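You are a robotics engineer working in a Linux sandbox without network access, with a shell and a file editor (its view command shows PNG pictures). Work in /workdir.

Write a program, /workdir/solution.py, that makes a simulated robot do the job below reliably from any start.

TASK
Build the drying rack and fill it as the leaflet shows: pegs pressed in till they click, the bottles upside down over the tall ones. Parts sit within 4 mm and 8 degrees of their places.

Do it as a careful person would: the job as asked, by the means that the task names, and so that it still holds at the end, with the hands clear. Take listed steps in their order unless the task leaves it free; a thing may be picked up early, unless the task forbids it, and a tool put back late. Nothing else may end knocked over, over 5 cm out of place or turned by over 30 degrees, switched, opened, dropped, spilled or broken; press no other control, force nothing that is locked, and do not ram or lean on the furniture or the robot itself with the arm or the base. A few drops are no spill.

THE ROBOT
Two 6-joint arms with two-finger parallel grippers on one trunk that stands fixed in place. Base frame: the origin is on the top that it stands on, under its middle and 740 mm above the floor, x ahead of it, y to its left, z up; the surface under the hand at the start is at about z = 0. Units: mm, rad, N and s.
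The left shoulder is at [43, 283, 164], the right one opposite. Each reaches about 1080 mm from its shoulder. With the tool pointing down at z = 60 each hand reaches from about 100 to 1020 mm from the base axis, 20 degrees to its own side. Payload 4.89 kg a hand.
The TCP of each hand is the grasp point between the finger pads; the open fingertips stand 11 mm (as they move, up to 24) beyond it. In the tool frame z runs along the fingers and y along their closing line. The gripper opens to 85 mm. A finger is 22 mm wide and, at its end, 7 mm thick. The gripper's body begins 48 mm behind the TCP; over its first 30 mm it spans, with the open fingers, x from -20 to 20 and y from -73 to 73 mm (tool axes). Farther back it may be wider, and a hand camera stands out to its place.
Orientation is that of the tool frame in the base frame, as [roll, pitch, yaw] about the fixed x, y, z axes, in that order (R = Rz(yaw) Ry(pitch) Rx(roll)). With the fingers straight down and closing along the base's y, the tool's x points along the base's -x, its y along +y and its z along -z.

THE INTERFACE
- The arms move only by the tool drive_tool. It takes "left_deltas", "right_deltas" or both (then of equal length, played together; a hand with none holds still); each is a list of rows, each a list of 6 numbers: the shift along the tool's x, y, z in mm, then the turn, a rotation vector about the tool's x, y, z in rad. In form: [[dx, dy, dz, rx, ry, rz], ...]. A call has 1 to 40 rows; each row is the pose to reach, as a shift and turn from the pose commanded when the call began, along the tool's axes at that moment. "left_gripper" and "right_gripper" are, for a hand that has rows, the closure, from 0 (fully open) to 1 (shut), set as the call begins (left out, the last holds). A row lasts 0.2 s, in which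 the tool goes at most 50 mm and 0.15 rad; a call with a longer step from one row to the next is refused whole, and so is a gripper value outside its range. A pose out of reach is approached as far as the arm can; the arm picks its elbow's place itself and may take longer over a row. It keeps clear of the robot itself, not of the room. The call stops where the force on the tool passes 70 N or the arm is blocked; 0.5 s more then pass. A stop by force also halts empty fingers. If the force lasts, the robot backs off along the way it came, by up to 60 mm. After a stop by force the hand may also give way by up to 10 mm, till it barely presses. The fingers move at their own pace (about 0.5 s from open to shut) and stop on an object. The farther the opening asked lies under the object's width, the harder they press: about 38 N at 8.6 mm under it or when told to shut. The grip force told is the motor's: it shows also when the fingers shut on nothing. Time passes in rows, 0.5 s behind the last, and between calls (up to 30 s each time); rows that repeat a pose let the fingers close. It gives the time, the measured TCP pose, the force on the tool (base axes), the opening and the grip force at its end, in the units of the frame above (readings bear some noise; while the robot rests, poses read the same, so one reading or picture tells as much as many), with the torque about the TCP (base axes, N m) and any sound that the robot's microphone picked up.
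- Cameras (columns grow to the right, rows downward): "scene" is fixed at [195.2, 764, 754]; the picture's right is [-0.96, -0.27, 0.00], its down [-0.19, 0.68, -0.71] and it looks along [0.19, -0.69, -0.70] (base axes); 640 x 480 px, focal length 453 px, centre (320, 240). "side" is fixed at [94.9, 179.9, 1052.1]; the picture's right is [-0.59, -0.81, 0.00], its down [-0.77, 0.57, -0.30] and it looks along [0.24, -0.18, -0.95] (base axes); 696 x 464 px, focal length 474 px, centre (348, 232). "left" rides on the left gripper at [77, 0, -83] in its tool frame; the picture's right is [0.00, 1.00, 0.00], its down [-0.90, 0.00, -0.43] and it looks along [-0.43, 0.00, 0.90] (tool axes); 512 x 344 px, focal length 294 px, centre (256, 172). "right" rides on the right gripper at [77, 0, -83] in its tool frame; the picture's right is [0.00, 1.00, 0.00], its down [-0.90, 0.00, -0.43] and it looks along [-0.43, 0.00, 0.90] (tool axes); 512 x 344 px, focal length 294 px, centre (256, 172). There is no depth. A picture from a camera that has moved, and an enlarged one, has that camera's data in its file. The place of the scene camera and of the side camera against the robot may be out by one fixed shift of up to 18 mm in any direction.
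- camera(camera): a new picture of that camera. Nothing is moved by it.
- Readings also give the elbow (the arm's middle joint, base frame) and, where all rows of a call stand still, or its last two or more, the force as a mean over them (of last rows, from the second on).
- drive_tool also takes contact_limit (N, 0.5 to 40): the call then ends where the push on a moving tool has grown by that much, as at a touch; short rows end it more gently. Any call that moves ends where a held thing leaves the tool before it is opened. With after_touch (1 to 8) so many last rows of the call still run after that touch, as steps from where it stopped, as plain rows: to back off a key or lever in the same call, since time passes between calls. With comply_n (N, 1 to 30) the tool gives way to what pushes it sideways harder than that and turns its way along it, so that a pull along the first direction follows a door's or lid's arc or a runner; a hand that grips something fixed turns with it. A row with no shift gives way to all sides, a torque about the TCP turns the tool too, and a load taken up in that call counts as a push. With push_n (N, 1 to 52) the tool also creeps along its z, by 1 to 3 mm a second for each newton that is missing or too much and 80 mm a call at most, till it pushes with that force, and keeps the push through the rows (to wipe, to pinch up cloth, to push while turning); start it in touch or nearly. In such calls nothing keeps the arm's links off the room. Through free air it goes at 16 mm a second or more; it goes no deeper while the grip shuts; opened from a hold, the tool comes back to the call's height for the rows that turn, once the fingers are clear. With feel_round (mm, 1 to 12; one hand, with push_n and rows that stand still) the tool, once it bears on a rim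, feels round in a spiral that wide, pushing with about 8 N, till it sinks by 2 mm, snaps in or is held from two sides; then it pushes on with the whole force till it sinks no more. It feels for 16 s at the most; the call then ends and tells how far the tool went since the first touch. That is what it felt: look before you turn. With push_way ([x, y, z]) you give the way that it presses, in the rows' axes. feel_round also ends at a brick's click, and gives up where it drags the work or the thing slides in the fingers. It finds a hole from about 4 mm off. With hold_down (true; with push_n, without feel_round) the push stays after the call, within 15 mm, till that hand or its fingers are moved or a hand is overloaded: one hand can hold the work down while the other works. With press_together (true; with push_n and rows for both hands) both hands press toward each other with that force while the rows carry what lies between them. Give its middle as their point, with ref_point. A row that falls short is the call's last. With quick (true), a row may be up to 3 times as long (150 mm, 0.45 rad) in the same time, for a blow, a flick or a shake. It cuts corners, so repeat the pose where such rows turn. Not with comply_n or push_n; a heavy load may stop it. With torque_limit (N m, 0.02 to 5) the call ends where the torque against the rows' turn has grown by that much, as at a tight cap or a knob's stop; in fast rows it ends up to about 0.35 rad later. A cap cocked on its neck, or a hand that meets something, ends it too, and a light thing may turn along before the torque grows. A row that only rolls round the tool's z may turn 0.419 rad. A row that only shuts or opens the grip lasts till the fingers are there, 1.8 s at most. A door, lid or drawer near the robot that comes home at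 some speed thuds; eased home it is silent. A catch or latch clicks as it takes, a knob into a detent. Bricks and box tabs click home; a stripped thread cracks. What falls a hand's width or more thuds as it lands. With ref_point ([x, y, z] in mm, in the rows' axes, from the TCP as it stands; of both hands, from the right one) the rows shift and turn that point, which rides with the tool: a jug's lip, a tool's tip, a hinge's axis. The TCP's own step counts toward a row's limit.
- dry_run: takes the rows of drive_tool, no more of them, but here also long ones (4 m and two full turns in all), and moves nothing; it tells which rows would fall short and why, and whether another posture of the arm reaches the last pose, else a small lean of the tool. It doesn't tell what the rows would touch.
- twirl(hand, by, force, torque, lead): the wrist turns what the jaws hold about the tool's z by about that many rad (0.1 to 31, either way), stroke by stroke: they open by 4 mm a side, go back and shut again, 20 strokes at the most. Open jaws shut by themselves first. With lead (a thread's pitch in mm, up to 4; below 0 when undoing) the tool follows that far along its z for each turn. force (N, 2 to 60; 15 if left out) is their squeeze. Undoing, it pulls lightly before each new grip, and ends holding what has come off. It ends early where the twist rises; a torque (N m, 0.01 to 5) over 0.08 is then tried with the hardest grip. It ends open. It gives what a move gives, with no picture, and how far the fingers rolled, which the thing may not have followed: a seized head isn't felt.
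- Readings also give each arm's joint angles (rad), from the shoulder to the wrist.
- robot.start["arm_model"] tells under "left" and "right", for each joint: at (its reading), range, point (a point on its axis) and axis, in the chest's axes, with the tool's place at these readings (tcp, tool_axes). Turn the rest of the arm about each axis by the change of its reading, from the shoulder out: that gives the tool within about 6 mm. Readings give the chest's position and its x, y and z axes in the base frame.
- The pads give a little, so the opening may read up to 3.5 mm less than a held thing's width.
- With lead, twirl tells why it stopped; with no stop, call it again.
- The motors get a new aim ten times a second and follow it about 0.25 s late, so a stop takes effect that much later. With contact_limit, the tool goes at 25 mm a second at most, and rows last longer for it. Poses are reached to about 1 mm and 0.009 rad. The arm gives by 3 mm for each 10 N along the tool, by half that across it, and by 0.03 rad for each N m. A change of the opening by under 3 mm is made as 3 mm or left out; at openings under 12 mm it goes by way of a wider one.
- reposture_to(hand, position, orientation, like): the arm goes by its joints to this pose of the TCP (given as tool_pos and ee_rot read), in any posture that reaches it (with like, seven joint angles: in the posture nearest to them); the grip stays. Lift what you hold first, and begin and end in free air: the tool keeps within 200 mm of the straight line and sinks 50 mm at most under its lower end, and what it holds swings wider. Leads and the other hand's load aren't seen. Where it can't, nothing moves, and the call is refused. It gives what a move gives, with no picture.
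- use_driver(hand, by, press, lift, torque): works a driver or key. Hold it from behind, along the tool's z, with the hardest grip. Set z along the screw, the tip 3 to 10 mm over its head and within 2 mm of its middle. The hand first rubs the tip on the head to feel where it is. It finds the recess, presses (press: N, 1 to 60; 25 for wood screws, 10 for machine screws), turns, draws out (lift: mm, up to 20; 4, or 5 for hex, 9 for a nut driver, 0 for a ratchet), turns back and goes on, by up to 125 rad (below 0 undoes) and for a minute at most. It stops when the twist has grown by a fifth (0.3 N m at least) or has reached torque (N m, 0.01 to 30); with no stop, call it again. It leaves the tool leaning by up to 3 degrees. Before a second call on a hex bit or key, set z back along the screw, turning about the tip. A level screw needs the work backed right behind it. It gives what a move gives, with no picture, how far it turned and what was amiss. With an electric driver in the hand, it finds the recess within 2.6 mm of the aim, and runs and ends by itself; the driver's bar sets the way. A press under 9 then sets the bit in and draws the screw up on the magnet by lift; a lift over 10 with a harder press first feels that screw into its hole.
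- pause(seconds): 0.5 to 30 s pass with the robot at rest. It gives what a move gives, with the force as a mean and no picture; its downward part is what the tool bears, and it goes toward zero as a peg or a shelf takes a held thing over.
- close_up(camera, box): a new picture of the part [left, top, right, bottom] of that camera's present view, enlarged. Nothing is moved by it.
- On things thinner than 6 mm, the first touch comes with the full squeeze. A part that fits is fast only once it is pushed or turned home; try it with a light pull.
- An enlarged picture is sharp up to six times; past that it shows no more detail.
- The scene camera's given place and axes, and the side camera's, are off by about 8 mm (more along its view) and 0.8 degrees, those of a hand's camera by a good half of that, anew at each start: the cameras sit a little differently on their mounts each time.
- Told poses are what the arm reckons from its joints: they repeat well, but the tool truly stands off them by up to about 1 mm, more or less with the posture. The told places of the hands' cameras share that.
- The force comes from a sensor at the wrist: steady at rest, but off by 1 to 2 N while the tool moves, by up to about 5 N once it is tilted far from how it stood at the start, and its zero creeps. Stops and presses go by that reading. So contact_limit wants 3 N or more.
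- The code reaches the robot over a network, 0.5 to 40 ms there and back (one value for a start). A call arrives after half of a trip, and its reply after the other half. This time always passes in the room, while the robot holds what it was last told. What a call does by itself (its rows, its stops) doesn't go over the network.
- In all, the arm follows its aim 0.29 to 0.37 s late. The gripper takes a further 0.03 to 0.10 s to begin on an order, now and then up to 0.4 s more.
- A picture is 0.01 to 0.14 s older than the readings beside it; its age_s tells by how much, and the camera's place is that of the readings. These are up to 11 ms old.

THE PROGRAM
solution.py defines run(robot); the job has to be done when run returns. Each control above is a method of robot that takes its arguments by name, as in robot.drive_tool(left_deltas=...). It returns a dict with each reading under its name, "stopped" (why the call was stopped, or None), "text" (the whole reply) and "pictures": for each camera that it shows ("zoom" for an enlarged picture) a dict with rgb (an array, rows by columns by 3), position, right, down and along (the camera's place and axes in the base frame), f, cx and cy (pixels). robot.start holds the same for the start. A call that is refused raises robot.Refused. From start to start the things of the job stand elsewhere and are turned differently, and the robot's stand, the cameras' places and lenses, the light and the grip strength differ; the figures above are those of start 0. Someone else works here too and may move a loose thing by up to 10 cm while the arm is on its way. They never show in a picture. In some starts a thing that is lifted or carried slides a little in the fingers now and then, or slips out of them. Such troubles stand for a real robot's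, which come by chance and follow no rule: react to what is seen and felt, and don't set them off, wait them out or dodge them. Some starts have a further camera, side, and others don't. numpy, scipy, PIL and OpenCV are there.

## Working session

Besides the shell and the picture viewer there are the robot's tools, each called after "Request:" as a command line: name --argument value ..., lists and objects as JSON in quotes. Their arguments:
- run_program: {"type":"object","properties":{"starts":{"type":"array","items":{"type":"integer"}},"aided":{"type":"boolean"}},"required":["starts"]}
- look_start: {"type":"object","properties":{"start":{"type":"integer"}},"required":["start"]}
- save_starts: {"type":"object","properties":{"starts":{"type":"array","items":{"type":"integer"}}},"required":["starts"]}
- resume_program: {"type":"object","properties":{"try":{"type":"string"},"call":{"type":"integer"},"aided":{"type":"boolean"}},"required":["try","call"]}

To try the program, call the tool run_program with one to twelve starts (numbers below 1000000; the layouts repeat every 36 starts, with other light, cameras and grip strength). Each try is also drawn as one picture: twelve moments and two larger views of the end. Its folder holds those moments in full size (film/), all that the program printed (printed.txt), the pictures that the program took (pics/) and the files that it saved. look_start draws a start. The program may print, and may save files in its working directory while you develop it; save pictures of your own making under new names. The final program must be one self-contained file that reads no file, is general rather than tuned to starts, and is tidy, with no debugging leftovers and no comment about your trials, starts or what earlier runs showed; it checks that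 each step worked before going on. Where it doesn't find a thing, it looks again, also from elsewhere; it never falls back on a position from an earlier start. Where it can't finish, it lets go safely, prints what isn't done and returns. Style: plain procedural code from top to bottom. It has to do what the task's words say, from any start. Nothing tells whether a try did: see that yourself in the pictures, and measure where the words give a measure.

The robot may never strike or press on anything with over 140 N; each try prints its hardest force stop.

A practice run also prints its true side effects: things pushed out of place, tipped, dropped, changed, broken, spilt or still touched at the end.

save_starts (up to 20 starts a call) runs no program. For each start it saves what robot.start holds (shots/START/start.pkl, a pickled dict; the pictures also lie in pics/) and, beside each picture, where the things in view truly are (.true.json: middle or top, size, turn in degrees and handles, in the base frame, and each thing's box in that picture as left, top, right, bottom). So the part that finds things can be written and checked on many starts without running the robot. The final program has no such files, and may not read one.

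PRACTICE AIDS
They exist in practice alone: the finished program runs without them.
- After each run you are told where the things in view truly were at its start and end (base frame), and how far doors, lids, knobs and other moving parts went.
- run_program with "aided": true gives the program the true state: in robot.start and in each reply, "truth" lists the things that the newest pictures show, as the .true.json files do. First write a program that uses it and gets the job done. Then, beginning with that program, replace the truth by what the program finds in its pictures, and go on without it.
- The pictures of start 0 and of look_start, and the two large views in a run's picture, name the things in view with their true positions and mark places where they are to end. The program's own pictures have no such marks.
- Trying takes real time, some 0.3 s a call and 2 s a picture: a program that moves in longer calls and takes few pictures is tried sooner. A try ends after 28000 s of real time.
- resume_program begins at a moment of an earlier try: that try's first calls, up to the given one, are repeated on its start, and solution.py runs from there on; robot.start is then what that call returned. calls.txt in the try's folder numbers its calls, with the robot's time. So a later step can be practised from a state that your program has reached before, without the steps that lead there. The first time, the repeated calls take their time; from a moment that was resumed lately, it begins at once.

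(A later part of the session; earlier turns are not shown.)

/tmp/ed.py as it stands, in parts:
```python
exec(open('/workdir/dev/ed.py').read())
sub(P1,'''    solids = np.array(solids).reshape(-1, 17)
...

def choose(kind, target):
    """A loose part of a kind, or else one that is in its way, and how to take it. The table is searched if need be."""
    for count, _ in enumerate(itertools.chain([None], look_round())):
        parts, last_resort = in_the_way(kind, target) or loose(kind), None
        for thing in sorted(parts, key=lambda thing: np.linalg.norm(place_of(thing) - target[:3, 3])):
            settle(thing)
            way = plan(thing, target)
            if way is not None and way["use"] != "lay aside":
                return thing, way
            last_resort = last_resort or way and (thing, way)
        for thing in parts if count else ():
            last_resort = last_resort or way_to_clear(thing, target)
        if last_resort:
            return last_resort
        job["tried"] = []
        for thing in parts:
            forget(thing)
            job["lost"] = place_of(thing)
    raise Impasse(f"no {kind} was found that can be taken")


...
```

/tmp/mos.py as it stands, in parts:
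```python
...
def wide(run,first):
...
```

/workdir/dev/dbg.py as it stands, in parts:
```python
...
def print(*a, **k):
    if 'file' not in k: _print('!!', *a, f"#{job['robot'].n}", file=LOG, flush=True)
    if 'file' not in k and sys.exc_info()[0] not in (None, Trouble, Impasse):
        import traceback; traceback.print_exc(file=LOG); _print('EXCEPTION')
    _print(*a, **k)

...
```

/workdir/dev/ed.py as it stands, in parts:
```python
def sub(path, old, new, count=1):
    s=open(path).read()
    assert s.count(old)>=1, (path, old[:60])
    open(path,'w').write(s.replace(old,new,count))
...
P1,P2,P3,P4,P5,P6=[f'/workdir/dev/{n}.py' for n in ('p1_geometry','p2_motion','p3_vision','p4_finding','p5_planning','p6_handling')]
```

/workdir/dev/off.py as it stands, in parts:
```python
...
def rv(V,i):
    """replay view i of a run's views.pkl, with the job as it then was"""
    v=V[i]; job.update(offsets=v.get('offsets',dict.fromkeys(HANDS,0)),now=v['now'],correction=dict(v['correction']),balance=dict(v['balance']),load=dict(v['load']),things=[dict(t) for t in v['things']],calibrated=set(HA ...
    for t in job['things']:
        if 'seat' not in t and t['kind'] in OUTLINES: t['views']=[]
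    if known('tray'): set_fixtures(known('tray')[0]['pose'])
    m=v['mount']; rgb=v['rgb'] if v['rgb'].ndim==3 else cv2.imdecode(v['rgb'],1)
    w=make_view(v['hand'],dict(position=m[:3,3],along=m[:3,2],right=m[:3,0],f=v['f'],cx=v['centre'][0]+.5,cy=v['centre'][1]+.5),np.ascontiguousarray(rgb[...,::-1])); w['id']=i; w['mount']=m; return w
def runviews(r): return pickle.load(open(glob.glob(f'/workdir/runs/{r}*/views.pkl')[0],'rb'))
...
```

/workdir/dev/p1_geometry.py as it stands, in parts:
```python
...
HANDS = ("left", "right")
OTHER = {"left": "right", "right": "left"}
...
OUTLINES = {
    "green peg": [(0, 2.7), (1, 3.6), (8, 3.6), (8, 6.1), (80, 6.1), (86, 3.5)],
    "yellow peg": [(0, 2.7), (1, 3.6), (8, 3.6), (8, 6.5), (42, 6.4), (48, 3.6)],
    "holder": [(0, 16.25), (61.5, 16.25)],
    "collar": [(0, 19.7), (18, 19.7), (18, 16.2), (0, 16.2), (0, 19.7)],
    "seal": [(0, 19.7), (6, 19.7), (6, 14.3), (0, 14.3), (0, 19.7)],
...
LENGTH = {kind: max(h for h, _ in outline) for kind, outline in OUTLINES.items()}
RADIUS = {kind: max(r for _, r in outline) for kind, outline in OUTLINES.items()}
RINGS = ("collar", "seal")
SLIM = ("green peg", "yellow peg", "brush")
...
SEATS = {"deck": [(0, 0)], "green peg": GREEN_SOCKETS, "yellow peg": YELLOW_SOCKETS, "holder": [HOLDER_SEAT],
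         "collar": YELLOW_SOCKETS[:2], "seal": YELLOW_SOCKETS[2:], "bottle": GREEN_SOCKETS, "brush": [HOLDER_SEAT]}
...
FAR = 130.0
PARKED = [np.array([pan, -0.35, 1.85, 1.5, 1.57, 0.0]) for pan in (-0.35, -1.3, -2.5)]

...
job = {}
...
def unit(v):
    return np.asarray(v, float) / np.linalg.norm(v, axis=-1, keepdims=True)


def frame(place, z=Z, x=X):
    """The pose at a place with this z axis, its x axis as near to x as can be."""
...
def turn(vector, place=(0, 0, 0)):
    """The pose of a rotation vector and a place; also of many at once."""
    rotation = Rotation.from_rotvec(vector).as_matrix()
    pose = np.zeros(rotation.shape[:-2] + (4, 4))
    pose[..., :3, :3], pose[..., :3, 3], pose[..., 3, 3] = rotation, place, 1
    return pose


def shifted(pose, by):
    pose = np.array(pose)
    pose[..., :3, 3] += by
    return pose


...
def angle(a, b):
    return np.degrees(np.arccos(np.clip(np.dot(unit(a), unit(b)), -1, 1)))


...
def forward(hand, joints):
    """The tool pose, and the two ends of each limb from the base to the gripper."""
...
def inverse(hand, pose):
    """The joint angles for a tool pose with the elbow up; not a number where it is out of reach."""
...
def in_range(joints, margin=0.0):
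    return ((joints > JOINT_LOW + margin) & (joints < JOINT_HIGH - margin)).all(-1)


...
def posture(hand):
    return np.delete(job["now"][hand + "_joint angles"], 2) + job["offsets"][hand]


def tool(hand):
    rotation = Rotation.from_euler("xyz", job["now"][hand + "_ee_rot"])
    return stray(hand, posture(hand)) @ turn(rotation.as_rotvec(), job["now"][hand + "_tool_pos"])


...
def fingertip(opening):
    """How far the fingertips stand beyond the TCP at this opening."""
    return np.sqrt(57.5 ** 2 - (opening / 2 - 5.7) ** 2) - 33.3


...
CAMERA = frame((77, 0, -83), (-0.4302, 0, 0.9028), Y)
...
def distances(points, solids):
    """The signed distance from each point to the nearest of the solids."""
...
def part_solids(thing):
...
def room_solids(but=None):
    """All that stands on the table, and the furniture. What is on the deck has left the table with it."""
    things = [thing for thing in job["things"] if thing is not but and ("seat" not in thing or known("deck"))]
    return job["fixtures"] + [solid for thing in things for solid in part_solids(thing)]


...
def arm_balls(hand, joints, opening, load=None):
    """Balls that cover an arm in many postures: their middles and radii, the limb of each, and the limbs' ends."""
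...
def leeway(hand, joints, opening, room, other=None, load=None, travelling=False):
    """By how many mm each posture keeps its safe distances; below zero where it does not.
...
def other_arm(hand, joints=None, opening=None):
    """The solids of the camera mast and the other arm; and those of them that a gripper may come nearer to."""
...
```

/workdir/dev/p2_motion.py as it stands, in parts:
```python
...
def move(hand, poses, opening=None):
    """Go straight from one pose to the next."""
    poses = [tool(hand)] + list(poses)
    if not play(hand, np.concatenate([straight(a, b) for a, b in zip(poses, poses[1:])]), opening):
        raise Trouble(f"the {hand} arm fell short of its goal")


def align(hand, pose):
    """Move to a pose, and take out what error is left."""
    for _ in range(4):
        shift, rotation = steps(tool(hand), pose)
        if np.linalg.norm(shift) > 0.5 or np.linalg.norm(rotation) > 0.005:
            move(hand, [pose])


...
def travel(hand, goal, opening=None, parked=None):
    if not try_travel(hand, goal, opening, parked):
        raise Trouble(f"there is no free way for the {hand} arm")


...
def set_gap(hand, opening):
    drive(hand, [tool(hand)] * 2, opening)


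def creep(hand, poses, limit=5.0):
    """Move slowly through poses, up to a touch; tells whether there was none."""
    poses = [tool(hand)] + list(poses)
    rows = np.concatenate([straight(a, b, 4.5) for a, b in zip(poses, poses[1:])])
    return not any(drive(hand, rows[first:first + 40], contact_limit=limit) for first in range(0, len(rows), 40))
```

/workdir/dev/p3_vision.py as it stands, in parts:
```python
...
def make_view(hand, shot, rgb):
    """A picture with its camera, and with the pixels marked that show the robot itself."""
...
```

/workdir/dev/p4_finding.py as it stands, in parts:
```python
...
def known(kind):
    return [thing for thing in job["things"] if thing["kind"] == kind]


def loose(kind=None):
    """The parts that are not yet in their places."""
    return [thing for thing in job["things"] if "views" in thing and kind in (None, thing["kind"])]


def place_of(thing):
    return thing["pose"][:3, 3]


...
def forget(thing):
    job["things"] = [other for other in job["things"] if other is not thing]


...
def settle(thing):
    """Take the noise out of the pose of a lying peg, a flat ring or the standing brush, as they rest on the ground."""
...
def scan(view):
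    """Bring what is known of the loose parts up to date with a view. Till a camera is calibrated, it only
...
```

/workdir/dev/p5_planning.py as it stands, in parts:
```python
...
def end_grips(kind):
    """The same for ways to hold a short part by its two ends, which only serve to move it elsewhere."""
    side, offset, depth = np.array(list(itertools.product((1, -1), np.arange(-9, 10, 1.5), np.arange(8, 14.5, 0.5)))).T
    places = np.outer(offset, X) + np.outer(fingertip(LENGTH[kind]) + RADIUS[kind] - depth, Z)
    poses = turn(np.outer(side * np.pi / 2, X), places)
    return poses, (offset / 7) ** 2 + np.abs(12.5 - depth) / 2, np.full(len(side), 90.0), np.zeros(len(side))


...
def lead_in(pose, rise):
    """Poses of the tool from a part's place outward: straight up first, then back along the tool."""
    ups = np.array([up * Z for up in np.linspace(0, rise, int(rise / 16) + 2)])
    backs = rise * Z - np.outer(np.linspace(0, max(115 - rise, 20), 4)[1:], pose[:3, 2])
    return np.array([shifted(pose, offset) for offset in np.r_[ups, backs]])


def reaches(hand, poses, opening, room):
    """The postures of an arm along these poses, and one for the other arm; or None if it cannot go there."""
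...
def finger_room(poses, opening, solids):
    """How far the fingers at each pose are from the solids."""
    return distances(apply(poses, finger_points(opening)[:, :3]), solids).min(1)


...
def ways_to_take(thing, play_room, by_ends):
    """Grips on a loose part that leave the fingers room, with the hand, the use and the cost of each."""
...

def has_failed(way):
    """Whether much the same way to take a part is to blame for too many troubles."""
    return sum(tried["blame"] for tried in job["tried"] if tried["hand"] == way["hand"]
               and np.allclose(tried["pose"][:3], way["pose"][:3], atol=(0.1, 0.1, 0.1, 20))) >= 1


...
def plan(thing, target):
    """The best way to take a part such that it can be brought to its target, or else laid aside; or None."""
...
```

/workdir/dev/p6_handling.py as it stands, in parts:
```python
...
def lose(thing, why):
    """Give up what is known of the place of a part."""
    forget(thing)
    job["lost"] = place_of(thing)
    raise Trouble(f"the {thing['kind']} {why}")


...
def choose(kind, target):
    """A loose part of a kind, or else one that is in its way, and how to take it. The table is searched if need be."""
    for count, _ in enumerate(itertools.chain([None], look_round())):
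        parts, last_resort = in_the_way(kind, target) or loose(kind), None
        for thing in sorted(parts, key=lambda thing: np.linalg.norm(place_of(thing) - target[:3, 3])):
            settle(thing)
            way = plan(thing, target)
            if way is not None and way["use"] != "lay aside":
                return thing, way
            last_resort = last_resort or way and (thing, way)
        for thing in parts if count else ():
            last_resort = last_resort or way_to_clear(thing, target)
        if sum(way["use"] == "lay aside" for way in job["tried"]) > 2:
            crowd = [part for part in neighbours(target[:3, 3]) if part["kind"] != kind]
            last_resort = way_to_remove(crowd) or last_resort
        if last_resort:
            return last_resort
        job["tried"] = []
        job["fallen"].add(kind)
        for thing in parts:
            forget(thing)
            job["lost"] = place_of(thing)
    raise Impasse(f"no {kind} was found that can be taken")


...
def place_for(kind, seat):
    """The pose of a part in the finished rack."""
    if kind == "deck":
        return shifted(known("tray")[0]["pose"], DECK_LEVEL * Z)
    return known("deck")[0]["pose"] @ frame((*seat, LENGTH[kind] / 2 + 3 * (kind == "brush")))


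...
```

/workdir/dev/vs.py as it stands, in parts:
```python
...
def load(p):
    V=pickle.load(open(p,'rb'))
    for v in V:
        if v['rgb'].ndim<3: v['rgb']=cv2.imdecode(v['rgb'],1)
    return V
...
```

View /workdir/m.png

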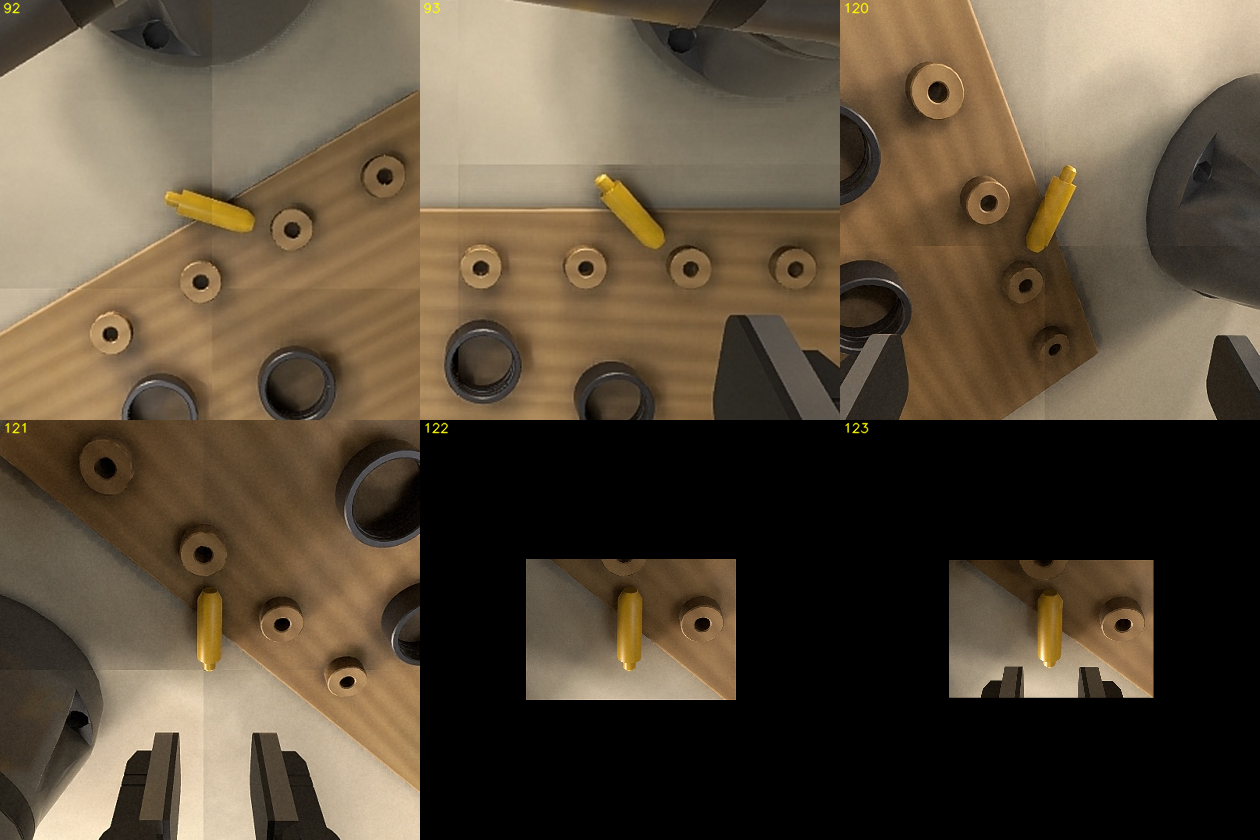

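```bash
cd /workdir; cat > /tmp/a2.py <<'E'
exec(open('/workdir/dev/off.py').read())
V=runviews('054_start850044')
v=rv(V,93)
peg=loose('yellow peg')[0]; peg['pose']=frame((195,353,12.5),(.74,.67,0))
room=room_solids(but=peg)
rows=[]
for pr in (8,4.5):
  for w in ways_to_take(peg,pr,False):
    if w['use']!='lay aside': continue
    h=w['hand']; P=lead_in(w['pose'],25); j=inverse(h,P); ok=in_range(j).all()
    L=leeway(h,j[in_range(j)],w['opening'],room).min(0)
    best=max(leeway(h,j[in_range(j)],w['opening'],[],other_arm(h,p))[:,2:4].min() for p in PARKED)
    rows.append((h,pr,round(w['cost'],1),w['pose'][:3,2],round(angle(w['grip'][:3,2],-Z)),ok,L[:2].round(1),round(best,1),j[0]))
for r in sorted(rows,key=lambda r:(r[0],-min(*r[6],r[7])))[:16]: print(*r)
print()
for r in sorted([r for r in rows if r[0]=='right'],key=lambda r:-min(*r[6],r[7]))[:16]: print(*r)
print(len(rows))
E
python3 /tmp/a2.py
```

```text
  File "/tmp/a2.py", line 4, in <module>
    peg=loose('yellow peg')[0]; peg['pose']=frame((195,353,12.5),(.74,.67,0))
        ~~~~~~~~~~~~~~~~~~~^^^
IndexError: list index out of range
```

```bash
cd /workdir; sed -i 's/v=rv(V,93)/v=rv(V,120)/' /tmp/a2.py; python3 /tmp/a2.py; grep -h -o "row [0-9]*: the arm would meet[^;]*" runs/*/log.txt | sed 's/row [0-9]*: //' | sort | uniq -c; grep -l "would meet" runs/0[3-5]*/log.txt
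```

```text
left 4.5 36.5 [-0.56 -0.68 -0.48] 30 True [  0.1 -11.4] 47.0 [-0.84  0.12  2.59  1.64  1.53 -0.28]
left 8 33.9 [-0.52 -0.47 -0.71] 45 True [  0.2 -32. ] 47.0 [-0.71 -0.17  2.65  1.7   1.55  0.02]
left 8 34.6 [-0.4  -0.61 -0.68] 45 True [  0.3 -32.7] 47.0 [-0.93 -0.22  2.71  1.67  1.52  2.82]
left 4.5 35.6 [-0.4  -0.61 -0.68] 45 True [  0.7 -32.7] 47.0 [-0.93 -0.22  2.71  1.67  1.52  2.82]
left 4.5 35.3 [-0.52 -0.47 -0.71] 45 True [  0.8 -34.3] 47.0 [-0.71 -0.18  2.65  1.69  1.55  0.02]
left 8 34.1 [-0.4  -0.61 -0.68] 45 True [  0.3 -53.8] 47.0 [-0.93 -0.22  2.71  1.67  1.52 -0.32]
left 4.5 35.1 [-0.4  -0.61 -0.68] 45 True [  0.7 -53.8] 47.0 [-0.93 -0.22  2.71  1.67  1.52 -0.32]
left 8 33.0 [-0.43 -0.38 -0.82] 55 True [  0.4 -58.2] 47.0 [-0.7  -0.4   2.72  1.71  1.55  0.03]
left 4.5 34.0 [-0.43 -0.38 -0.82] 55 True [  0.3 -58.2] 47.0 [-0.7  -0.4   2.72  1.71  1.55  0.03]
left 8 33.6 [-0.28 -0.54 -0.79] 55 True [  0.3 -60.2] 93.2 [-1.   -0.51  2.78  1.61  1.52  2.77]
left 4.5 34.6 [-0.28 -0.54 -0.79] 55 True [  0.7 -60.2] 93.2 [-1.   -0.51  2.78  1.61  1.52  2.77]
left 8 32.1 [-0.31 -0.28 -0.91] 65 True [  0.4 -80.5] 26.3 [-0.7  -0.65  2.78  1.69  1.55  0.03]
left 4.5 33.1 [-0.31 -0.28 -0.91] 65 True [  0.2 -80.5] 26.3 [-0.7  -0.65  2.78  1.69  1.55  0.03]
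left 8 33.1 [-0.28 -0.54 -0.79] 55 True [  0.3 -82.8] 93.2 [-1.   -0.51  2.78  1.61  1.52 -0.37]
left 4.5 34.1 [-0.28 -0.54 -0.79] 55 True [  0.7 -82.8] 93.2 [-1.   -0.51  2.78  1.61  1.52 -0.37]
right 8 36.1 [-0.31 -0.28 -0.91] 65 False [0.4 4.3] 3.2 [ 1.17  1.11  0.61  1.33  1.39 -2.75]

right 8 36.1 [-0.31 -0.28 -0.91] 65 False [0.4 4.3] 3.2 [ 1.17  1.11  0.61  1.33  1.39 -2.75]
right 4.5 37.1 [-0.31 -0.28 -0.91] 65 False [0.2 4.7] 3.2 [ 1.17  1.11  0.61  1.33  1.39 -2.75]
right 8 31.8 [-0.15 -0.14 -0.98] 78 True [0.7 1. ] -12.5 [ 1.19  0.97  0.9   1.68  1.48 -2.69]
right 4.5 32.7 [-0.15 -0.14 -0.98] 78 True [0.6 1.4] -12.5 [ 1.19  0.97  0.9   1.68  1.48 -2.69]
right 8 35.8 [-0.31 -0.28 -0.91] 65 False [0.4 4.3] -14.8 [1.17 1.11 0.61 1.33 1.39 0.4 ]
right 4.5 36.8 [-0.31 -0.28 -0.91] 65 False [0.2 4.7] -14.8 [1.17 1.11 0.61 1.33 1.39 0.4 ]
right 4.5 33.9 [ 0.  0. -1.] 90 True [0.8 0.7] -21.7 [ 1.21  0.89  1.09  1.98  1.57 -2.66]
right 4.5 33.6 [-0. -0. -1.] 90 True [0.8 0.7] -21.7 [1.21 0.89 1.09 1.98 1.57 0.48]
right 8 33.1 [ 0.  0. -1.] 90 True [1.9 0.3] -21.9 [ 1.21  0.89  1.09  1.98  1.57 -2.66]
right 8 32.8 [-0. -0. -1.] 90 True [1.9 0.3] -21.9 [1.21 0.89 1.09 1.98 1.57 0.48]
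right 8 31.5 [-0.15 -0.14 -0.98] 78 True [0.7 1. ] -49.9 [1.19 0.97 0.9  1.68 1.48 0.45]
right 4.5 32.4 [-0.15 -0.14 -0.98] 78 True [0.6 1.4] -49.9 [1.19 0.97 0.9  1.68 1.48 0.45]
27
     82 the arm would meet the other arm
    172 the arm would meet the robot's body
runs/031_start33/log.txt
runs/031_start9/log.txt
runs/032_start10/log.txt
runs/032_start27/log.txt
runs/033_start11/log.txt
runs/033_start18/log.txt
runs/034_start30/log.txt
runs/037_start43/log.txt
runs/038_start28/log.txt
runs/039_start101/log.txt
runs/040_start102/log.txt
runs/040_start28/log.txt
runs/040_start33/log.txt
runs/043_start36010/log.txt
runs/050_start73602/log.txt
runs/052_start180029/log.txt
runs/054_start840031/log.txt
runs/054_start850044/log.txt
```

```bash
cd /workdir; grep -H "would meet" runs/04[3-9]*/log.txt runs/05*/log.txt | cut -c1-330 | sed 's/out of reach, approached as far as the arm can//' | head; cat > /tmp/a3.py <<'E'
exec(open('/workdir/dev/off.py').read())
V=runviews('054_start850044')
v=rv(V,123)
print('left at the miss',posture('left'),'right',posture('right'))
peg=loose('yellow peg')[0]; peg['pose']=frame((195,353,12.5),(.74,.67,0))
room=room_solids(but=peg)
for w in ways_to_take(peg,8,False):
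    if w['use']!='lay aside' or w['hand']!='right': continue
    h=w['hand']; P=lead_in(w['pose'],25); j=inverse(h,P); j=j[in_range(j)]
    print(w['pose'][:3,2], w['pose'][:3,0], w['grip'][:3,3], j[0])
    pts,r,limb,limbs=arm_balls(h,j,w['opening'])
    for pan in (-0.35,-1.3,-2.5,-2.85,0.6,1.2,2):
        p=np.r_[pan,PARKED[0][1:]]; o=other_arm(h,p)[0]
        D=np.array([distances(pts,[s])-r-22 for s in o]); k=np.unravel_index(D.argmin(),D.shape)
        print('   pan',pan,'min %.1f'%D.min(),'solid',k[0]-2,'step',k[1],'limb',limb[k[2]],pts[k[1],k[2]])
E
python3 /tmp/a3.py
```

```text
runs/043_start36010/log.txt:   #100 left {'left_gripper': 0.0} pos [ 209.9 -119.8  275.7] F [ 3.3  1.5 -2. ] gap 85.1 grip 0.1 | left hand : row 15 (row 15: the arm would meet the other arm; short by 5.0 mm and 0.07 rad)
runs/043_start36010/log.txt:   #101 left {'left_gripper': 0.0} pos [ 210.1 -119.8  275.6] F [ 3.3  1.8 -2. ] gap 85.1 grip 0.1 | left hand : row 1 (row 1: the arm would meet the other arm; short by 5.0 mm and 0.07 rad)
runs/043_start36010/log.txt:   #102 right {} pos [ 427.2 -413.5  337.7] F [ 0.4 -0.3  0.1] gap 85.1 grip 0.1 | right hand : row 1 (row 1: the arm would meet the other arm; short by 34.0 mm and 0.087 rad)
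runs/050_start73602/log.txt:   #425 left {} pos [308.9 174.1 384.3] F [ 2.5  3.8 -1.4] gap 22.8 grip 0.1 | left hand : row 1 (row 1: the arm would meet the other arm; short by 9.0 mm and 0.0 rad)
runs/052_start180029/log.txt:   #634 right {'right_gripper': 0.0} pos [246.2 309.7 153.5] F [-0.2  0.1 -0.8] gap 85.0 grip 0.1 | right hand : row 23 (row 23: the arm would meet the other arm; short by 15.0 mm and 0.035 rad)
runs/054_start840031/log.txt:   #853 right {'right_gripper': 0.0} pos [ 356.4 -655.5  305.8] F [0.4 1.6 0.7] gap 85.2 grip 0.1 | right hand : row 13 (row 13: the arm would meet the other arm; short by 47.0 mm and 0.122 rad)
runs/054_start850044/log.txt:   #696 right {'contact_limit': 5.0} pos [205.8 363.2  67.2] F [0.7 0.8 0.8] gap 21.1 grip 0.0 | right hand : row 6 (row 6: the arm would meet the other arm; short by 5.0 mm and 0.0 rad)
left at the miss [-0.35 -0.35  1.85  1.5   1.57  0.01] right [ 1.19  0.95  0.81  1.57  1.49 -2.71]
[-0.31 -0.28 -0.91] [ 0.67  0.61 -0.42] [ 5.44  0.   20.66] [ 1.17  1.11  0.61  1.33  1.39 -2.75]
   pan -0.35 min 3.2 solid 1 step 2 limb 8 [198.42 356.1  159.65]
   pan -1.3 min -93.4 solid 1 step 2 limb 8 [234.79 389.02 165.47]
   pan -2.5 min -14.8 solid 2 step 2 limb 7 [279.27 429.3  294.16]
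   pan -2.85 min 23.8 solid -2 step 0 limb 3 [ 71.18 -10.66 352.25]
   pan 0.6 min 16.6 solid 7 step 2 limb 4 [269.61  90.42 339.36]
   pan 1.2 min -5.1 solid 7 step 2 limb 3 [ 70.17 -13.03 357.39]
   pan 2 min 23.8 solid -2 step 0 limb 3 [ 71.18 -10.66 352.25]
[-0.15 -0.14 -0.98] [ 0.73  0.66 -0.21] [-5.87  0.   22.44] [ 1.19  0.97  0.9   1.68  1.48 -2.69]
   pan -0.35 min -12.5 solid 2 step 2 limb 8 [186.44 345.25 156.95]
   pan -1.3 min -108.0 solid 1 step 1 limb 8 [220.9  376.45 161.15]
   pan -2.5 min -51.2 solid 2 step 5 limb 7 [256.66 408.83 400.58]
   pan -2.85 min 5.1 solid 2 step 5 limb 7 [256.66 408.83 400.58]
   pan 0.6 min -50.2 solid 7 step 5 limb 4 [268.08 106.09 404.58]
   pan 1.2 min -27.6 solid 7 step 4 limb 3 [ 50.75 -44.14 412.53]
   pan 2 min 18.6 solid 0 step 0 limb 8 [170.91 407.72 101.9 ]
[ 0.  0. -1.] [0.74 0.67 0.  ] [-21.     0.    20.19] [ 1.21  0.89  1.09  1.98  1.57 -2.66]
   pan -0.35 min -33.5 solid 2 step 0 limb 6 [169.33 256.54 274.69]
   pan -1.3 min -115.2 solid 2 step 5 limb 6 [183.07 293.39 389.69]
   pan -2.5 min -21.9 solid 2 step 5 limb 7 [210.57 367.09 407.69]
   pan -2.85 min 14.0 solid 1 step 3 limb 8 [168.04 405.12 156.62]
   pan 0.6 min -56.3 solid 7 step 5 limb 4 [249.7  108.6  413.28]
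   pan 1.2 min -22.9 solid 7 step 0 limb 3 [ 35.   -57.81 431.05]
   pan 2 min 15.3 solid 1 step 3 limb 8 [168.04 405.12 156.62]
[-0. -0. -1.] [-0.74 -0.67  0.  ] [21.    0.   20.19] [1.21 0.89 1.09 1.98 1.57 0.48]
   pan -0.35 min -60.7 solid 2 step 2 limb 8 [151.26 313.4  155.69]
   pan -1.3 min -115.2 solid 2 step 5 limb 6 [183.07 293.39 389.69]
   pan -2.5 min -21.9 solid 2 step 5 limb 7 [210.57 367.09 407.69]
   pan -2.85 min 14.0 solid 1 step 3 limb 8 [168.04 405.12 156.62]
   pan 0.6 min -56.3 solid 7 step 5 limb 4 [249.7  108.6  413.28]
   pan 1.2 min -22.9 solid 7 step 0 limb 3 [ 35.   -57.81 431.05]
   pan 2 min 15.3 solid 1 step 3 limb 8 [168.04 405.12 156.62]
[-0.15 -0.14 -0.98] [-0.73 -0.66  0.21] [ 5.87  0.   22.44] [1.19 0.97 0.9  1.68 1.48 0.45]
   pan -0.35 min -49.9 solid 2 step 1 limb 8 [159.81 321.14 158.22]
   pan -1.3 min -108.0 solid 1 step 1 limb 8 [220.9  376.45 161.15]
   pan -2.5 min -51.2 solid 2 step 5 limb 7 [256.66 408.83 400.58]
   pan -2.85 min 5.1 solid 2 step 5 limb 7 [256.66 408.83 400.58]
   pan 0.6 min -50.2 solid 7 step 5 limb 4 [268.08 106.09 404.58]
   pan 1.2 min -27.6 solid 7 step 4 limb 3 [ 50.75 -44.14 412.53]
   pan 2 min 18.6 solid 0 step 0 limb 8 [170.91 407.72 101.9 ]
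[-0.31 -0.28 -0.91] [-0.67 -0.61  0.42] [-5.44  0.   20.66] [1.17 1.11 0.61 1.33 1.39 0.4 ]
   pan -0.35 min -30.2 solid 2 step 1 limb 8 [174.77 334.69 168.65]
   pan -1.3 min -93.4 solid 1 step 2 limb 8 [234.79 389.02 165.47]
   pan -2.5 min -14.8 solid 2 step 2 limb 7 [279.27 429.3  294.16]
   pan -2.85 min 23.8 solid -2 step 0 limb 3 [ 71.18 -10.66 352.25]
   pan 0.6 min 16.6 solid 7 step 2 limb 4 [269.61  90.42 339.36]
   pan 1.2 min -5.1 solid 7 step 2 limb 3 [ 70.17 -13.03 357.39]
   pan 2 min 23.8 solid -2 step 0 limb 3 [ 71.18 -10.66 352.25]
```

```bash
cd /workdir; ls shots | wc -l; cat > /tmp/a4.py <<'E'
import glob,json,cv2,numpy as np
ims=[]
for s in range(36):
    f=glob.glob(f'/workdir/shots/{s}/pics/*scene.png')
    if not f: continue
    im=cv2.imread(f[0]); j=json.load(open(f[0][:-3]+'json'))
    R=np.array([j['right'],j['down'],j['along']]); 
    def pr(p):
        l=R@(np.array(p)-j['position']); return (int(j['cx']+j['f']*l[0]/max(l[2],20)),int(j['cy']+j['f']*l[1]/max(l[2],20)))
    for y in range(-800,801,50): cv2.circle(im,pr((-400,y,-740)),4,(0,255,255),-1)
    im=cv2.resize(im,(256,192),interpolation=cv2.INTER_AREA); cv2.putText(im,str(s),(3,12),0,0.45,(0,0,255),1); ims.append(im)
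ims+=[0*ims[0]]*(-len(ims)%6)
cv2.imwrite('/workdir/m.png',np.vstack([np.hstack(ims[k:k+6]) for k in range(0,len(ims),6)]))
E
python3 /tmp/a4.py
```

```text
36
```

View /workdir/m.png

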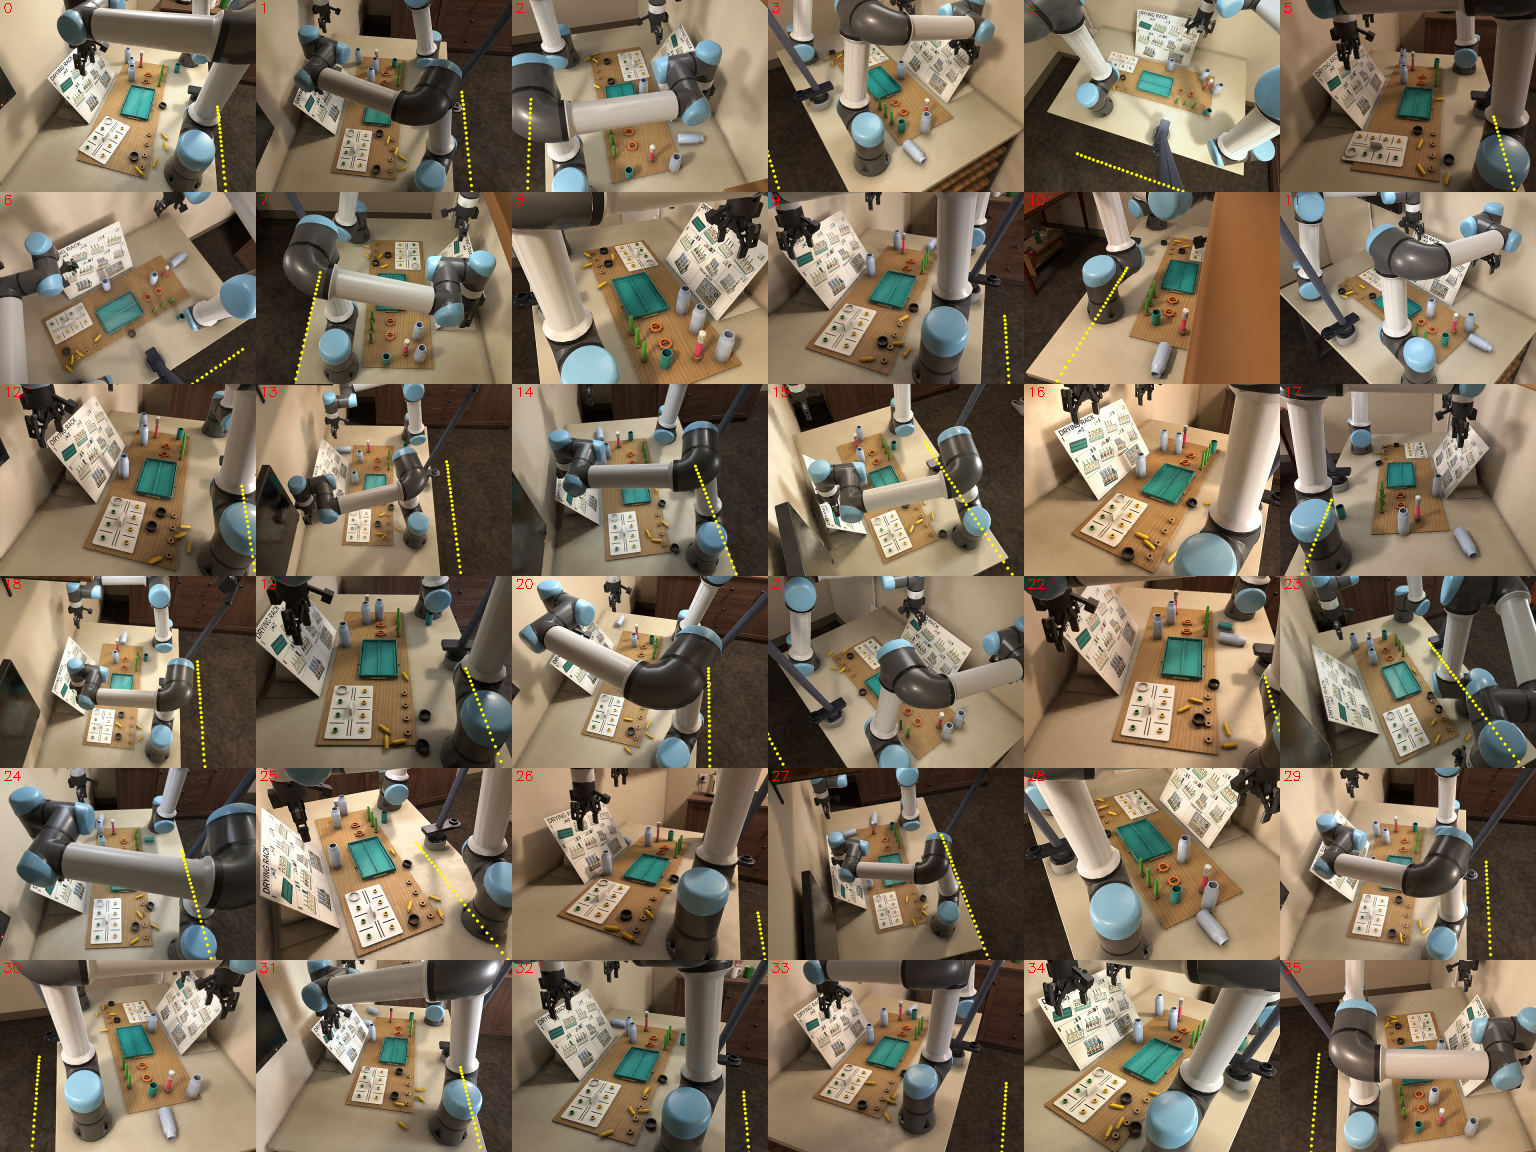

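```bash
cd /workdir; sed -i 's/for pan in (-0.35, -1.3, -2.5)\]/for pan in (-0.35, -1.3, -2.5, -2.85)]/' dev/p1_geometry.py; cat > /tmp/g0.py <<'E'
exec(open('/workdir/dev/off.py').read())
sys.path.insert(0,'/tmp'); import mos
W={n:(j,im) for n,j,im in mos.wide('053_start612347',510)}
def state():
    n,st=pickle.load(open('/workdir/runs/054_start612347/cp_6.pkl','rb')); job.clear(); job.update(st)
    for t in loose('yellow peg'): forget(t)
    job['fallen'].add('yellow peg')
def setnow(q):
    now={}
    for h in HANDS:
        T=forward(h,q[h])[0]; now[h+'_tool_pos']=T[:3,3]; now[h+'_ee_rot']=Rotation.from_matrix(T[:3,:3]).as_euler('xyz'); now[h+'_joint angles']=np.insert(q[h],2,0); now[h+'_finger_gap']=85.
    job['now']=now
def gv(n,h):
    j,im=W[n]; T=frame(j['position'],j['along'],j['right'])@np.linalg.inv(CAMERA)
    setnow({h:inverse(h,T),OTHER[h]:PARKED[2]}); v=make_view(h,j,np.ascontiguousarray(im[...,::-1])); v['id']=n; return v
E
cat > /tmp/g1.py <<'E'
exec(open('/tmp/g0.py').read())
state(); print(known('leaflet')[0]['pose'], job['board'][:3,3], job['focal'], [ (n,W[n][0]['f']) for n in list(W)[:14]])
for n,h in ((510,'left'),(515,'left'),(520,'left'),(526,'left'),(531,'left'),(536,'left'),(541,'right'),(556,'left'),(561,'left'),(566,'left')):
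    v=gv(n,h); scan(v); print(n,[(place_of(t),t['pose'][:3,2],round(t['match'],2),round(t['in sight'],2)) for t in loose('yellow peg')])
    for t in loose('yellow peg'):
        settle(t); w=plan(t,place_for('yellow peg',(-42,-81))); print('    ',place_of(t),w and (w['hand'],w['use'],w['pose'][:3,2],w['grip'][:3,3],w['opening']))
        forget(t)
E
python3 /tmp/g1.py
```

```text
[[  0.48  -0.01  -0.88 603.49]
 [  0.01   1.    -0.   169.71]
 [  0.88  -0.01   0.48 138.23]
 [  0.     0.     0.     1.  ]] [320.23 131.72   0.  ] {'left': 293.9, 'right': 293.9} [(510, 587.8), (515, 587.8), (520, 587.8), (526, 587.8), (531, 587.8), (536, 587.8), (541, 587.8), (546, 587.8), (551, 587.8), (556, 587.8), (561, 587.8), (566, 587.8), (572, 587.8), (577, 587.8)]
510 [(array([524.11,  43.49,   5.19]), array([ 0.02, -1.  , -0.02]), np.float64(0.85), np.float64(1.0))]
     [523.85  43.53   6.5 ] None
515 [(array([523.7 ,  43.19,   5.29]), array([ 0.01, -1.  ,  0.01]), np.float64(0.86), np.float64(1.0))]
     [523.69  43.24   6.5 ] None
520 [(array([523.98,  42.27,   5.68]), array([ 0.  , -1.  ,  0.01]), np.float64(0.79), np.float64(0.68))]
     [523.59  42.41   6.5 ] None
526 [(array([524.46,  42.98,   5.84]), array([-0.  , -1.  ,  0.01]), np.float64(0.91), np.float64(1.0))]
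     [524.01  42.94   6.5 ] ('left', 'lay aside', array([ 0., -0., -1.]), array([-6.  ,  0.  , 15.21]), 56)
531 [(array([523.92,  43.31,   4.64]), array([ 0.02, -1.  ,  0.01]), np.float64(0.78), np.float64(1.0))]
     [523.95  43.34   6.5 ] None
536 [(array([525.13,  42.35,   4.59]), array([ 0.05, -1.  , -0.08]), np.float64(0.78), np.float64(1.0))]
     [524.4  42.7   6.5] None
541 [(array([524.54,  46.14,   5.48]), array([-0.02, -1.  ,  0.08]), np.float64(0.83), np.float64(1.0))]
     [524.12  45.25   6.5 ] None
556 [(array([524.17,  43.88,   6.06]), array([-0.01, -1.  ,  0.07]), np.float64(0.89), np.float64(1.0))]
     [524.04  43.23   6.5 ] None
561 [(array([523.69,  43.19,   3.46]), array([ 0.02, -1.  ,  0.  ]), np.float64(0.75), np.float64(1.0))]
     [523.74  43.4    6.5 ] None
566 [(array([524.39,  43.23,   3.57]), array([ 0.04, -1.  ,  0.02]), np.float64(0.81), np.float64(0.8))]
     [524.16  43.34   6.5 ] None
```

```bash
cd /workdir; cat > /tmp/g2.py <<'E'
exec(open('/tmp/g0.py').read())
from multiprocessing import Pool
def one(a):
    kind,dx,y,sgn=a
    state(); setnow({'left':PARKED[0],'right':PARKED[0]})
    for t in loose(): forget(t)
    r=RADIUS[kind]
    if kind in RINGS: pose=frame((527.9+3.3-r+dx,y,6+LENGTH[kind]/2),Z)
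    else:
        if kind=='brush': r=9.5
        x=527.9+r*0.545-r/0.88; z=r
        while np.hypot(max(x-506,0),z-6)<r and x-506<r: z+=.1; x+=.0545
        pose=frame((x+dx,y,z),sgn*Y)
    t={'kind':kind,'pose':pose,'views':[]}; job['things'].append(t)
    for o in [o for o in job['things'] if o.get('seat')==SEATS[kind][-1] and o['kind']==kind]: forget(o)
    t0=time.time(); w=plan(t,place_for(kind,SEATS[kind][-1]))
    return f"{kind} {place_of(t)} {time.time()-t0:.1f}s "+str(w and (w['hand'],w['use'],w['pose'][:3,2],w['grip'][:3,3],w['opening']))
with Pool(6) as p:
    for s in p.map(one,[(k,dx,y,s) for k in (sys.argv[1:] or OUTLINES) for dx,y,s in ((0,43,1),(-1,150,-1),(-3,300,1),(-6,100,1))]): print(s)
E
python3 /tmp/g2.py
```

```text
green peg [524.29  43.     6.1 ] 0.9s None
green peg [523.29 150.     6.1 ] 0.5s None
green peg [521.29 300.     6.1 ] 1.2s None
green peg [518.29 100.     6.1 ] 1.3s None
yellow peg [524.06  43.     6.5 ] 1.3s None
yellow peg [523.06 150.     6.5 ] 0.9s None
yellow peg [521.06 300.     6.5 ] 1.5s ('left', 'lay aside', array([ 0.26,  0.  , -0.97]), array([-3.  ,  0.  , 19.71]), 56)
yellow peg [518.06 100.     6.5 ] 1.9s ('left', 'lay aside', array([ 0.26,  0.  , -0.97]), array([ 0.  ,  0.  , 18.21]), 56)
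holder [518.45  43.    16.55] 2.6s ('left', 'lay aside', array([ 0.,  0., -1.]), array([ 0.  ,  0.  , 22.21]), 69.5)
holder [517.45 150.    16.55] 2.3s ('left', 'lay aside', array([-0., -0., -1.]), array([ 0.  ,  0.  , 22.21]), 69.5)
holder [515.45 300.    16.55] 3.2s ('left', 'lay aside', array([ 0.,  0., -1.]), array([ 0.  ,  0.  , 22.21]), 69.5)
holder [512.45 100.    16.55] 3.9s ('left', 'lay aside', array([ 0.,  0., -1.]), array([ 0.  ,  0.  , 22.21]), 69.5)
collar [511.5  43.   15. ] 2.6s ('left', 'put', array([-0., -0., -1.]), array([ 0.  ,  0.  , 14.47]), 47.4)
collar [510.5 150.   15. ] 2.3s ('left', 'put', array([-0.,  0., -1.]), array([ 0.  ,  0.  , 14.47]), 47.4)
collar [508.5 300.   15. ] 2.8s ('left', 'put', array([-0., -0., -1.]), array([ 0.  ,  0.  , 14.47]), 47.4)
collar [505.5 100.   15. ] 1.7s ('left', 'put', array([-0.,  0., -1.]), array([ 0.  ,  0.  , 14.47]), 47.4)
seal [511.5  43.    9. ] 0.2s ('left', 'put', array([ 0.,  0., -1.]), array([ 0.  ,  0.  , 19.77]), 47.4)
seal [510.5 150.    9. ] 0.1s ('left', 'put', array([ 0.,  0., -1.]), array([ 0.  ,  0.  , 19.77]), 47.4)
seal [508.5 300.    9. ] 0.0s ('left', 'put', array([ 0.,  0., -1.]), array([ 0.  ,  0.  , 19.77]), 47.4)
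seal [505.5 100.    9. ] 0.1s ('left', 'put', array([ 0.,  0., -1.]), array([ 0.  ,  0.  , 19.77]), 47.4)
bottle [516.69  43.    25.3 ] 1.3s ('left', 'hand over', array([ 0.5 ,  0.  , -0.87]), array([ 0.  ,  0.  , 18.84]), 52.0)
bottle [515.69 150.    25.3 ] 1.3s ('left', 'hand over', array([ 0.5 ,  0.  , -0.87]), array([ 0.  ,  0.  , 18.84]), 52.0)
bottle [513.69 300.    25.3 ] 2.8s ('left', 'hand over', array([ 0.5 , -0.  , -0.87]), array([ 0.  ,  0.  , 18.84]), 52.0)
bottle [510.69 100.    25.3 ] 2.0s ('left', 'hand over', array([ 0.5 ,  0.  , -0.87]), array([ 0.  ,  0.  , 18.84]), 52.0)
brush [522.28  43.     9.5 ] 0.3s None
brush [521.28 150.     9.5 ] 0.1s None
brush [519.28 300.     9.5 ] 0.1s None
brush [516.28 100.     9.5 ] 0.2s None
```

```bash
cd /workdir; cat dev/ed.py; cat > /tmp/ed1.py <<'E'
exec(open('/workdir/dev/ed.py').read())
sub(P5,'np.arange(8, 14.5, 0.5)','np.arange(6, 14.5, 0.5)')
sub(P5,'''def has_failed(way):''','''def way_to_push_out(thing):
    """How shut fingers can push a slim part that lies along the foot of the leaflet out past its end; or None.

    Gives the hand, the poses of the tool through the push, and the postures of both arms before it.
    """
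    room, leaflet = room_solids(but=thing), [part_solids(sheet)[0] for sheet in known("leaflet")]
    choices = itertools.product(np.arange(3, -2, -0.5), range(-8, 9), np.arange(0, 0.9, 0.09), (0, np.pi))
    depth, offset, lean, roll = np.array(list(choices)).T
    tips = turn(np.outer(roll, Z), np.outer(offset, X) + np.outer(depth - fingertip(0), Z))
    starts = frame(place_of(thing), Z, job["board"][:3, 0]) @ turn(np.outer(np.pi - lean, Y)) @ tips
    sweeps = [np.outer(np.arange(0, 600, 10), side * job["board"][:3, 1]) for side in (1, -1)]
    sweeps = [sweep[:np.argmax(distances(place_of(thing) + sweep, leaflet) > 50)] for sweep in sweeps]
    for sweep in sorted((sweep for sweep in sweeps if len(sweep) > 1), key=len):
        end = (LENGTH[thing["kind"]] / 2 + 18) * unit(sweep[1])
        if distances(place_of(thing) + end + sweep, room).min() < 1:
            continue
        poses = shifted(starts, -end)
        for by in sweep:
            poses = poses[finger_room(shifted(poses, by), 0.0, room) > 1] if len(poses) else poses
        for pose, hand in itertools.product(poses, HANDS):
            path = np.array([shifted(pose, by) for by in sweep])
            found = reaches(hand, np.r_[path, lead_in(path[-1], 25), lead_in(pose, 25)], 0.0, room)
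            if found is not None:
                return hand, path, found[0][-1], found[1]
    return None


def has_failed(way):''')
sub(P6,'''def choose(kind, target):''','''def push_out(thing):
    """Push a slim part that has rolled to the foot of the leaflet into the open, where it has to be found again."""
    lies_along = thing["kind"] in SLIM and abs(thing["pose"][:3, 2] @ job["board"][:3, 1]) > 0.95
    way = way_to_push_out(thing) if lies_along else None
    if way is not None:
        hand, path, joints, parked = way
        set_gap(hand, 0)
        travel(hand, joints, None, parked)
        align(hand, shifted(path[0], 25 * Z))
        creep(hand, path[:1])
        creep(hand, path[-1:], 8)
        pushed = tool(hand)[:3, 3] - path[0, :3, 3]
        move(hand, lead_in(tool(hand), 25)[1:])
        thing["pose"] = shifted(thing["pose"], pushed)
        lose(thing, "had to be pushed out from the foot of the leaflet")


def choose(kind, target):''')
sub(P6,'''        job["fallen"].add(kind)
        for thing in parts:
            forget(thing)''','''        job["fallen"].add(kind)
        for thing in parts if count else ():
            push_out(thing)
        for thing in parts:
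            forget(thing)''')
E
python3 /tmp/ed1.py; sed -i "s/^    return f\"{kind}/    if not w:\n        p=way_to_push_out(t); return f'{kind} {place_of(t)} {time.time()-t0:.1f}s push '+str(p and (p[0],p[1][0][:3,2],apply(np.linalg.inv(p[1][0]),[place_of(t)])[0]-fingertip(0)*Z,len(p[1])))\n    return f\"{kind}/" /tmp/g2.py; python3 /tmp/g2.py "green peg" "yellow peg" brush
```

```text
def sub(path, old, new, count=1):
    s=open(path).read()
    assert s.count(old)>=1, (path, old[:60])
    open(path,'w').write(s.replace(old,new,count))
def between(path, start, end, new):
    s=open(path).read(); i=s.index(start); j=s.index(end,i+1) if end else len(s)
    open(path,'w').write(s[:i]+new+s[j:])
P1,P2,P3,P4,P5,P6=[f'/workdir/dev/{n}.py' for n in ('p1_geometry','p2_motion','p3_vision','p4_finding','p5_planning','p6_handling')]
green peg [524.29  43.     6.1 ] 1.4s push ('right', array([ 0.72,  0.  , -0.69]), array([-5. , 61. ,  0.5]), 14)
green peg [523.29 150.     6.1 ] 2.3s push ('right', array([ 0.66,  0.  , -0.75]), array([-3. , 61. ,  0.5]), 25)
green peg [521.29 300.     6.1 ] 2.1s push ('right', array([ 0.66,  0.  , -0.75]), array([ -4. , -61. ,  -0.5]), 14)
green peg [518.29 100.     6.1 ] 3.1s push ('right', array([ 0.66,  0.  , -0.75]), array([-8. , 61. , -2.5]), 20)
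yellow peg [524.06  43.     6.5 ] 1.4s ('left', 'lay aside', array([ 0.,  0., -1.]), array([-6.  ,  0.  , 20.71]), 56)
yellow peg [523.06 150.     6.5 ] 1.3s ('left', 'lay aside', array([ 0.26, -0.  , -0.97]), array([-4.5 ,  0.  , 20.21]), 56)
yellow peg [521.06 300.     6.5 ] 1.2s ('left', 'lay aside', array([ 0.26,  0.  , -0.97]), array([-3.  ,  0.  , 19.71]), 56)
yellow peg [518.06 100.     6.5 ] 2.0s ('left', 'lay aside', array([ 0.26,  0.  , -0.97]), array([ 0.  ,  0.  , 18.21]), 56)
brush [522.28  43.     9.5 ] 2.0s push ('left', array([ 0.27,  0.  , -0.96]), array([ -4., -82.,  -3.]), 14)
brush [521.28 150.     9.5 ] 2.3s push ('right', array([ 0.66,  0.  , -0.75]), array([-3., 82., -3.]), 25)
brush [519.28 300.     9.5 ] 1.7s push ('right', array([ 0.66,  0.  , -0.75]), array([ -7., -82.,  -3.]), 14)
brush [516.28 100.     9.5 ] 1.9s push ('left', array([ 0.51,  0.  , -0.86]), array([  8., -82.,  -3.]), 20)
```

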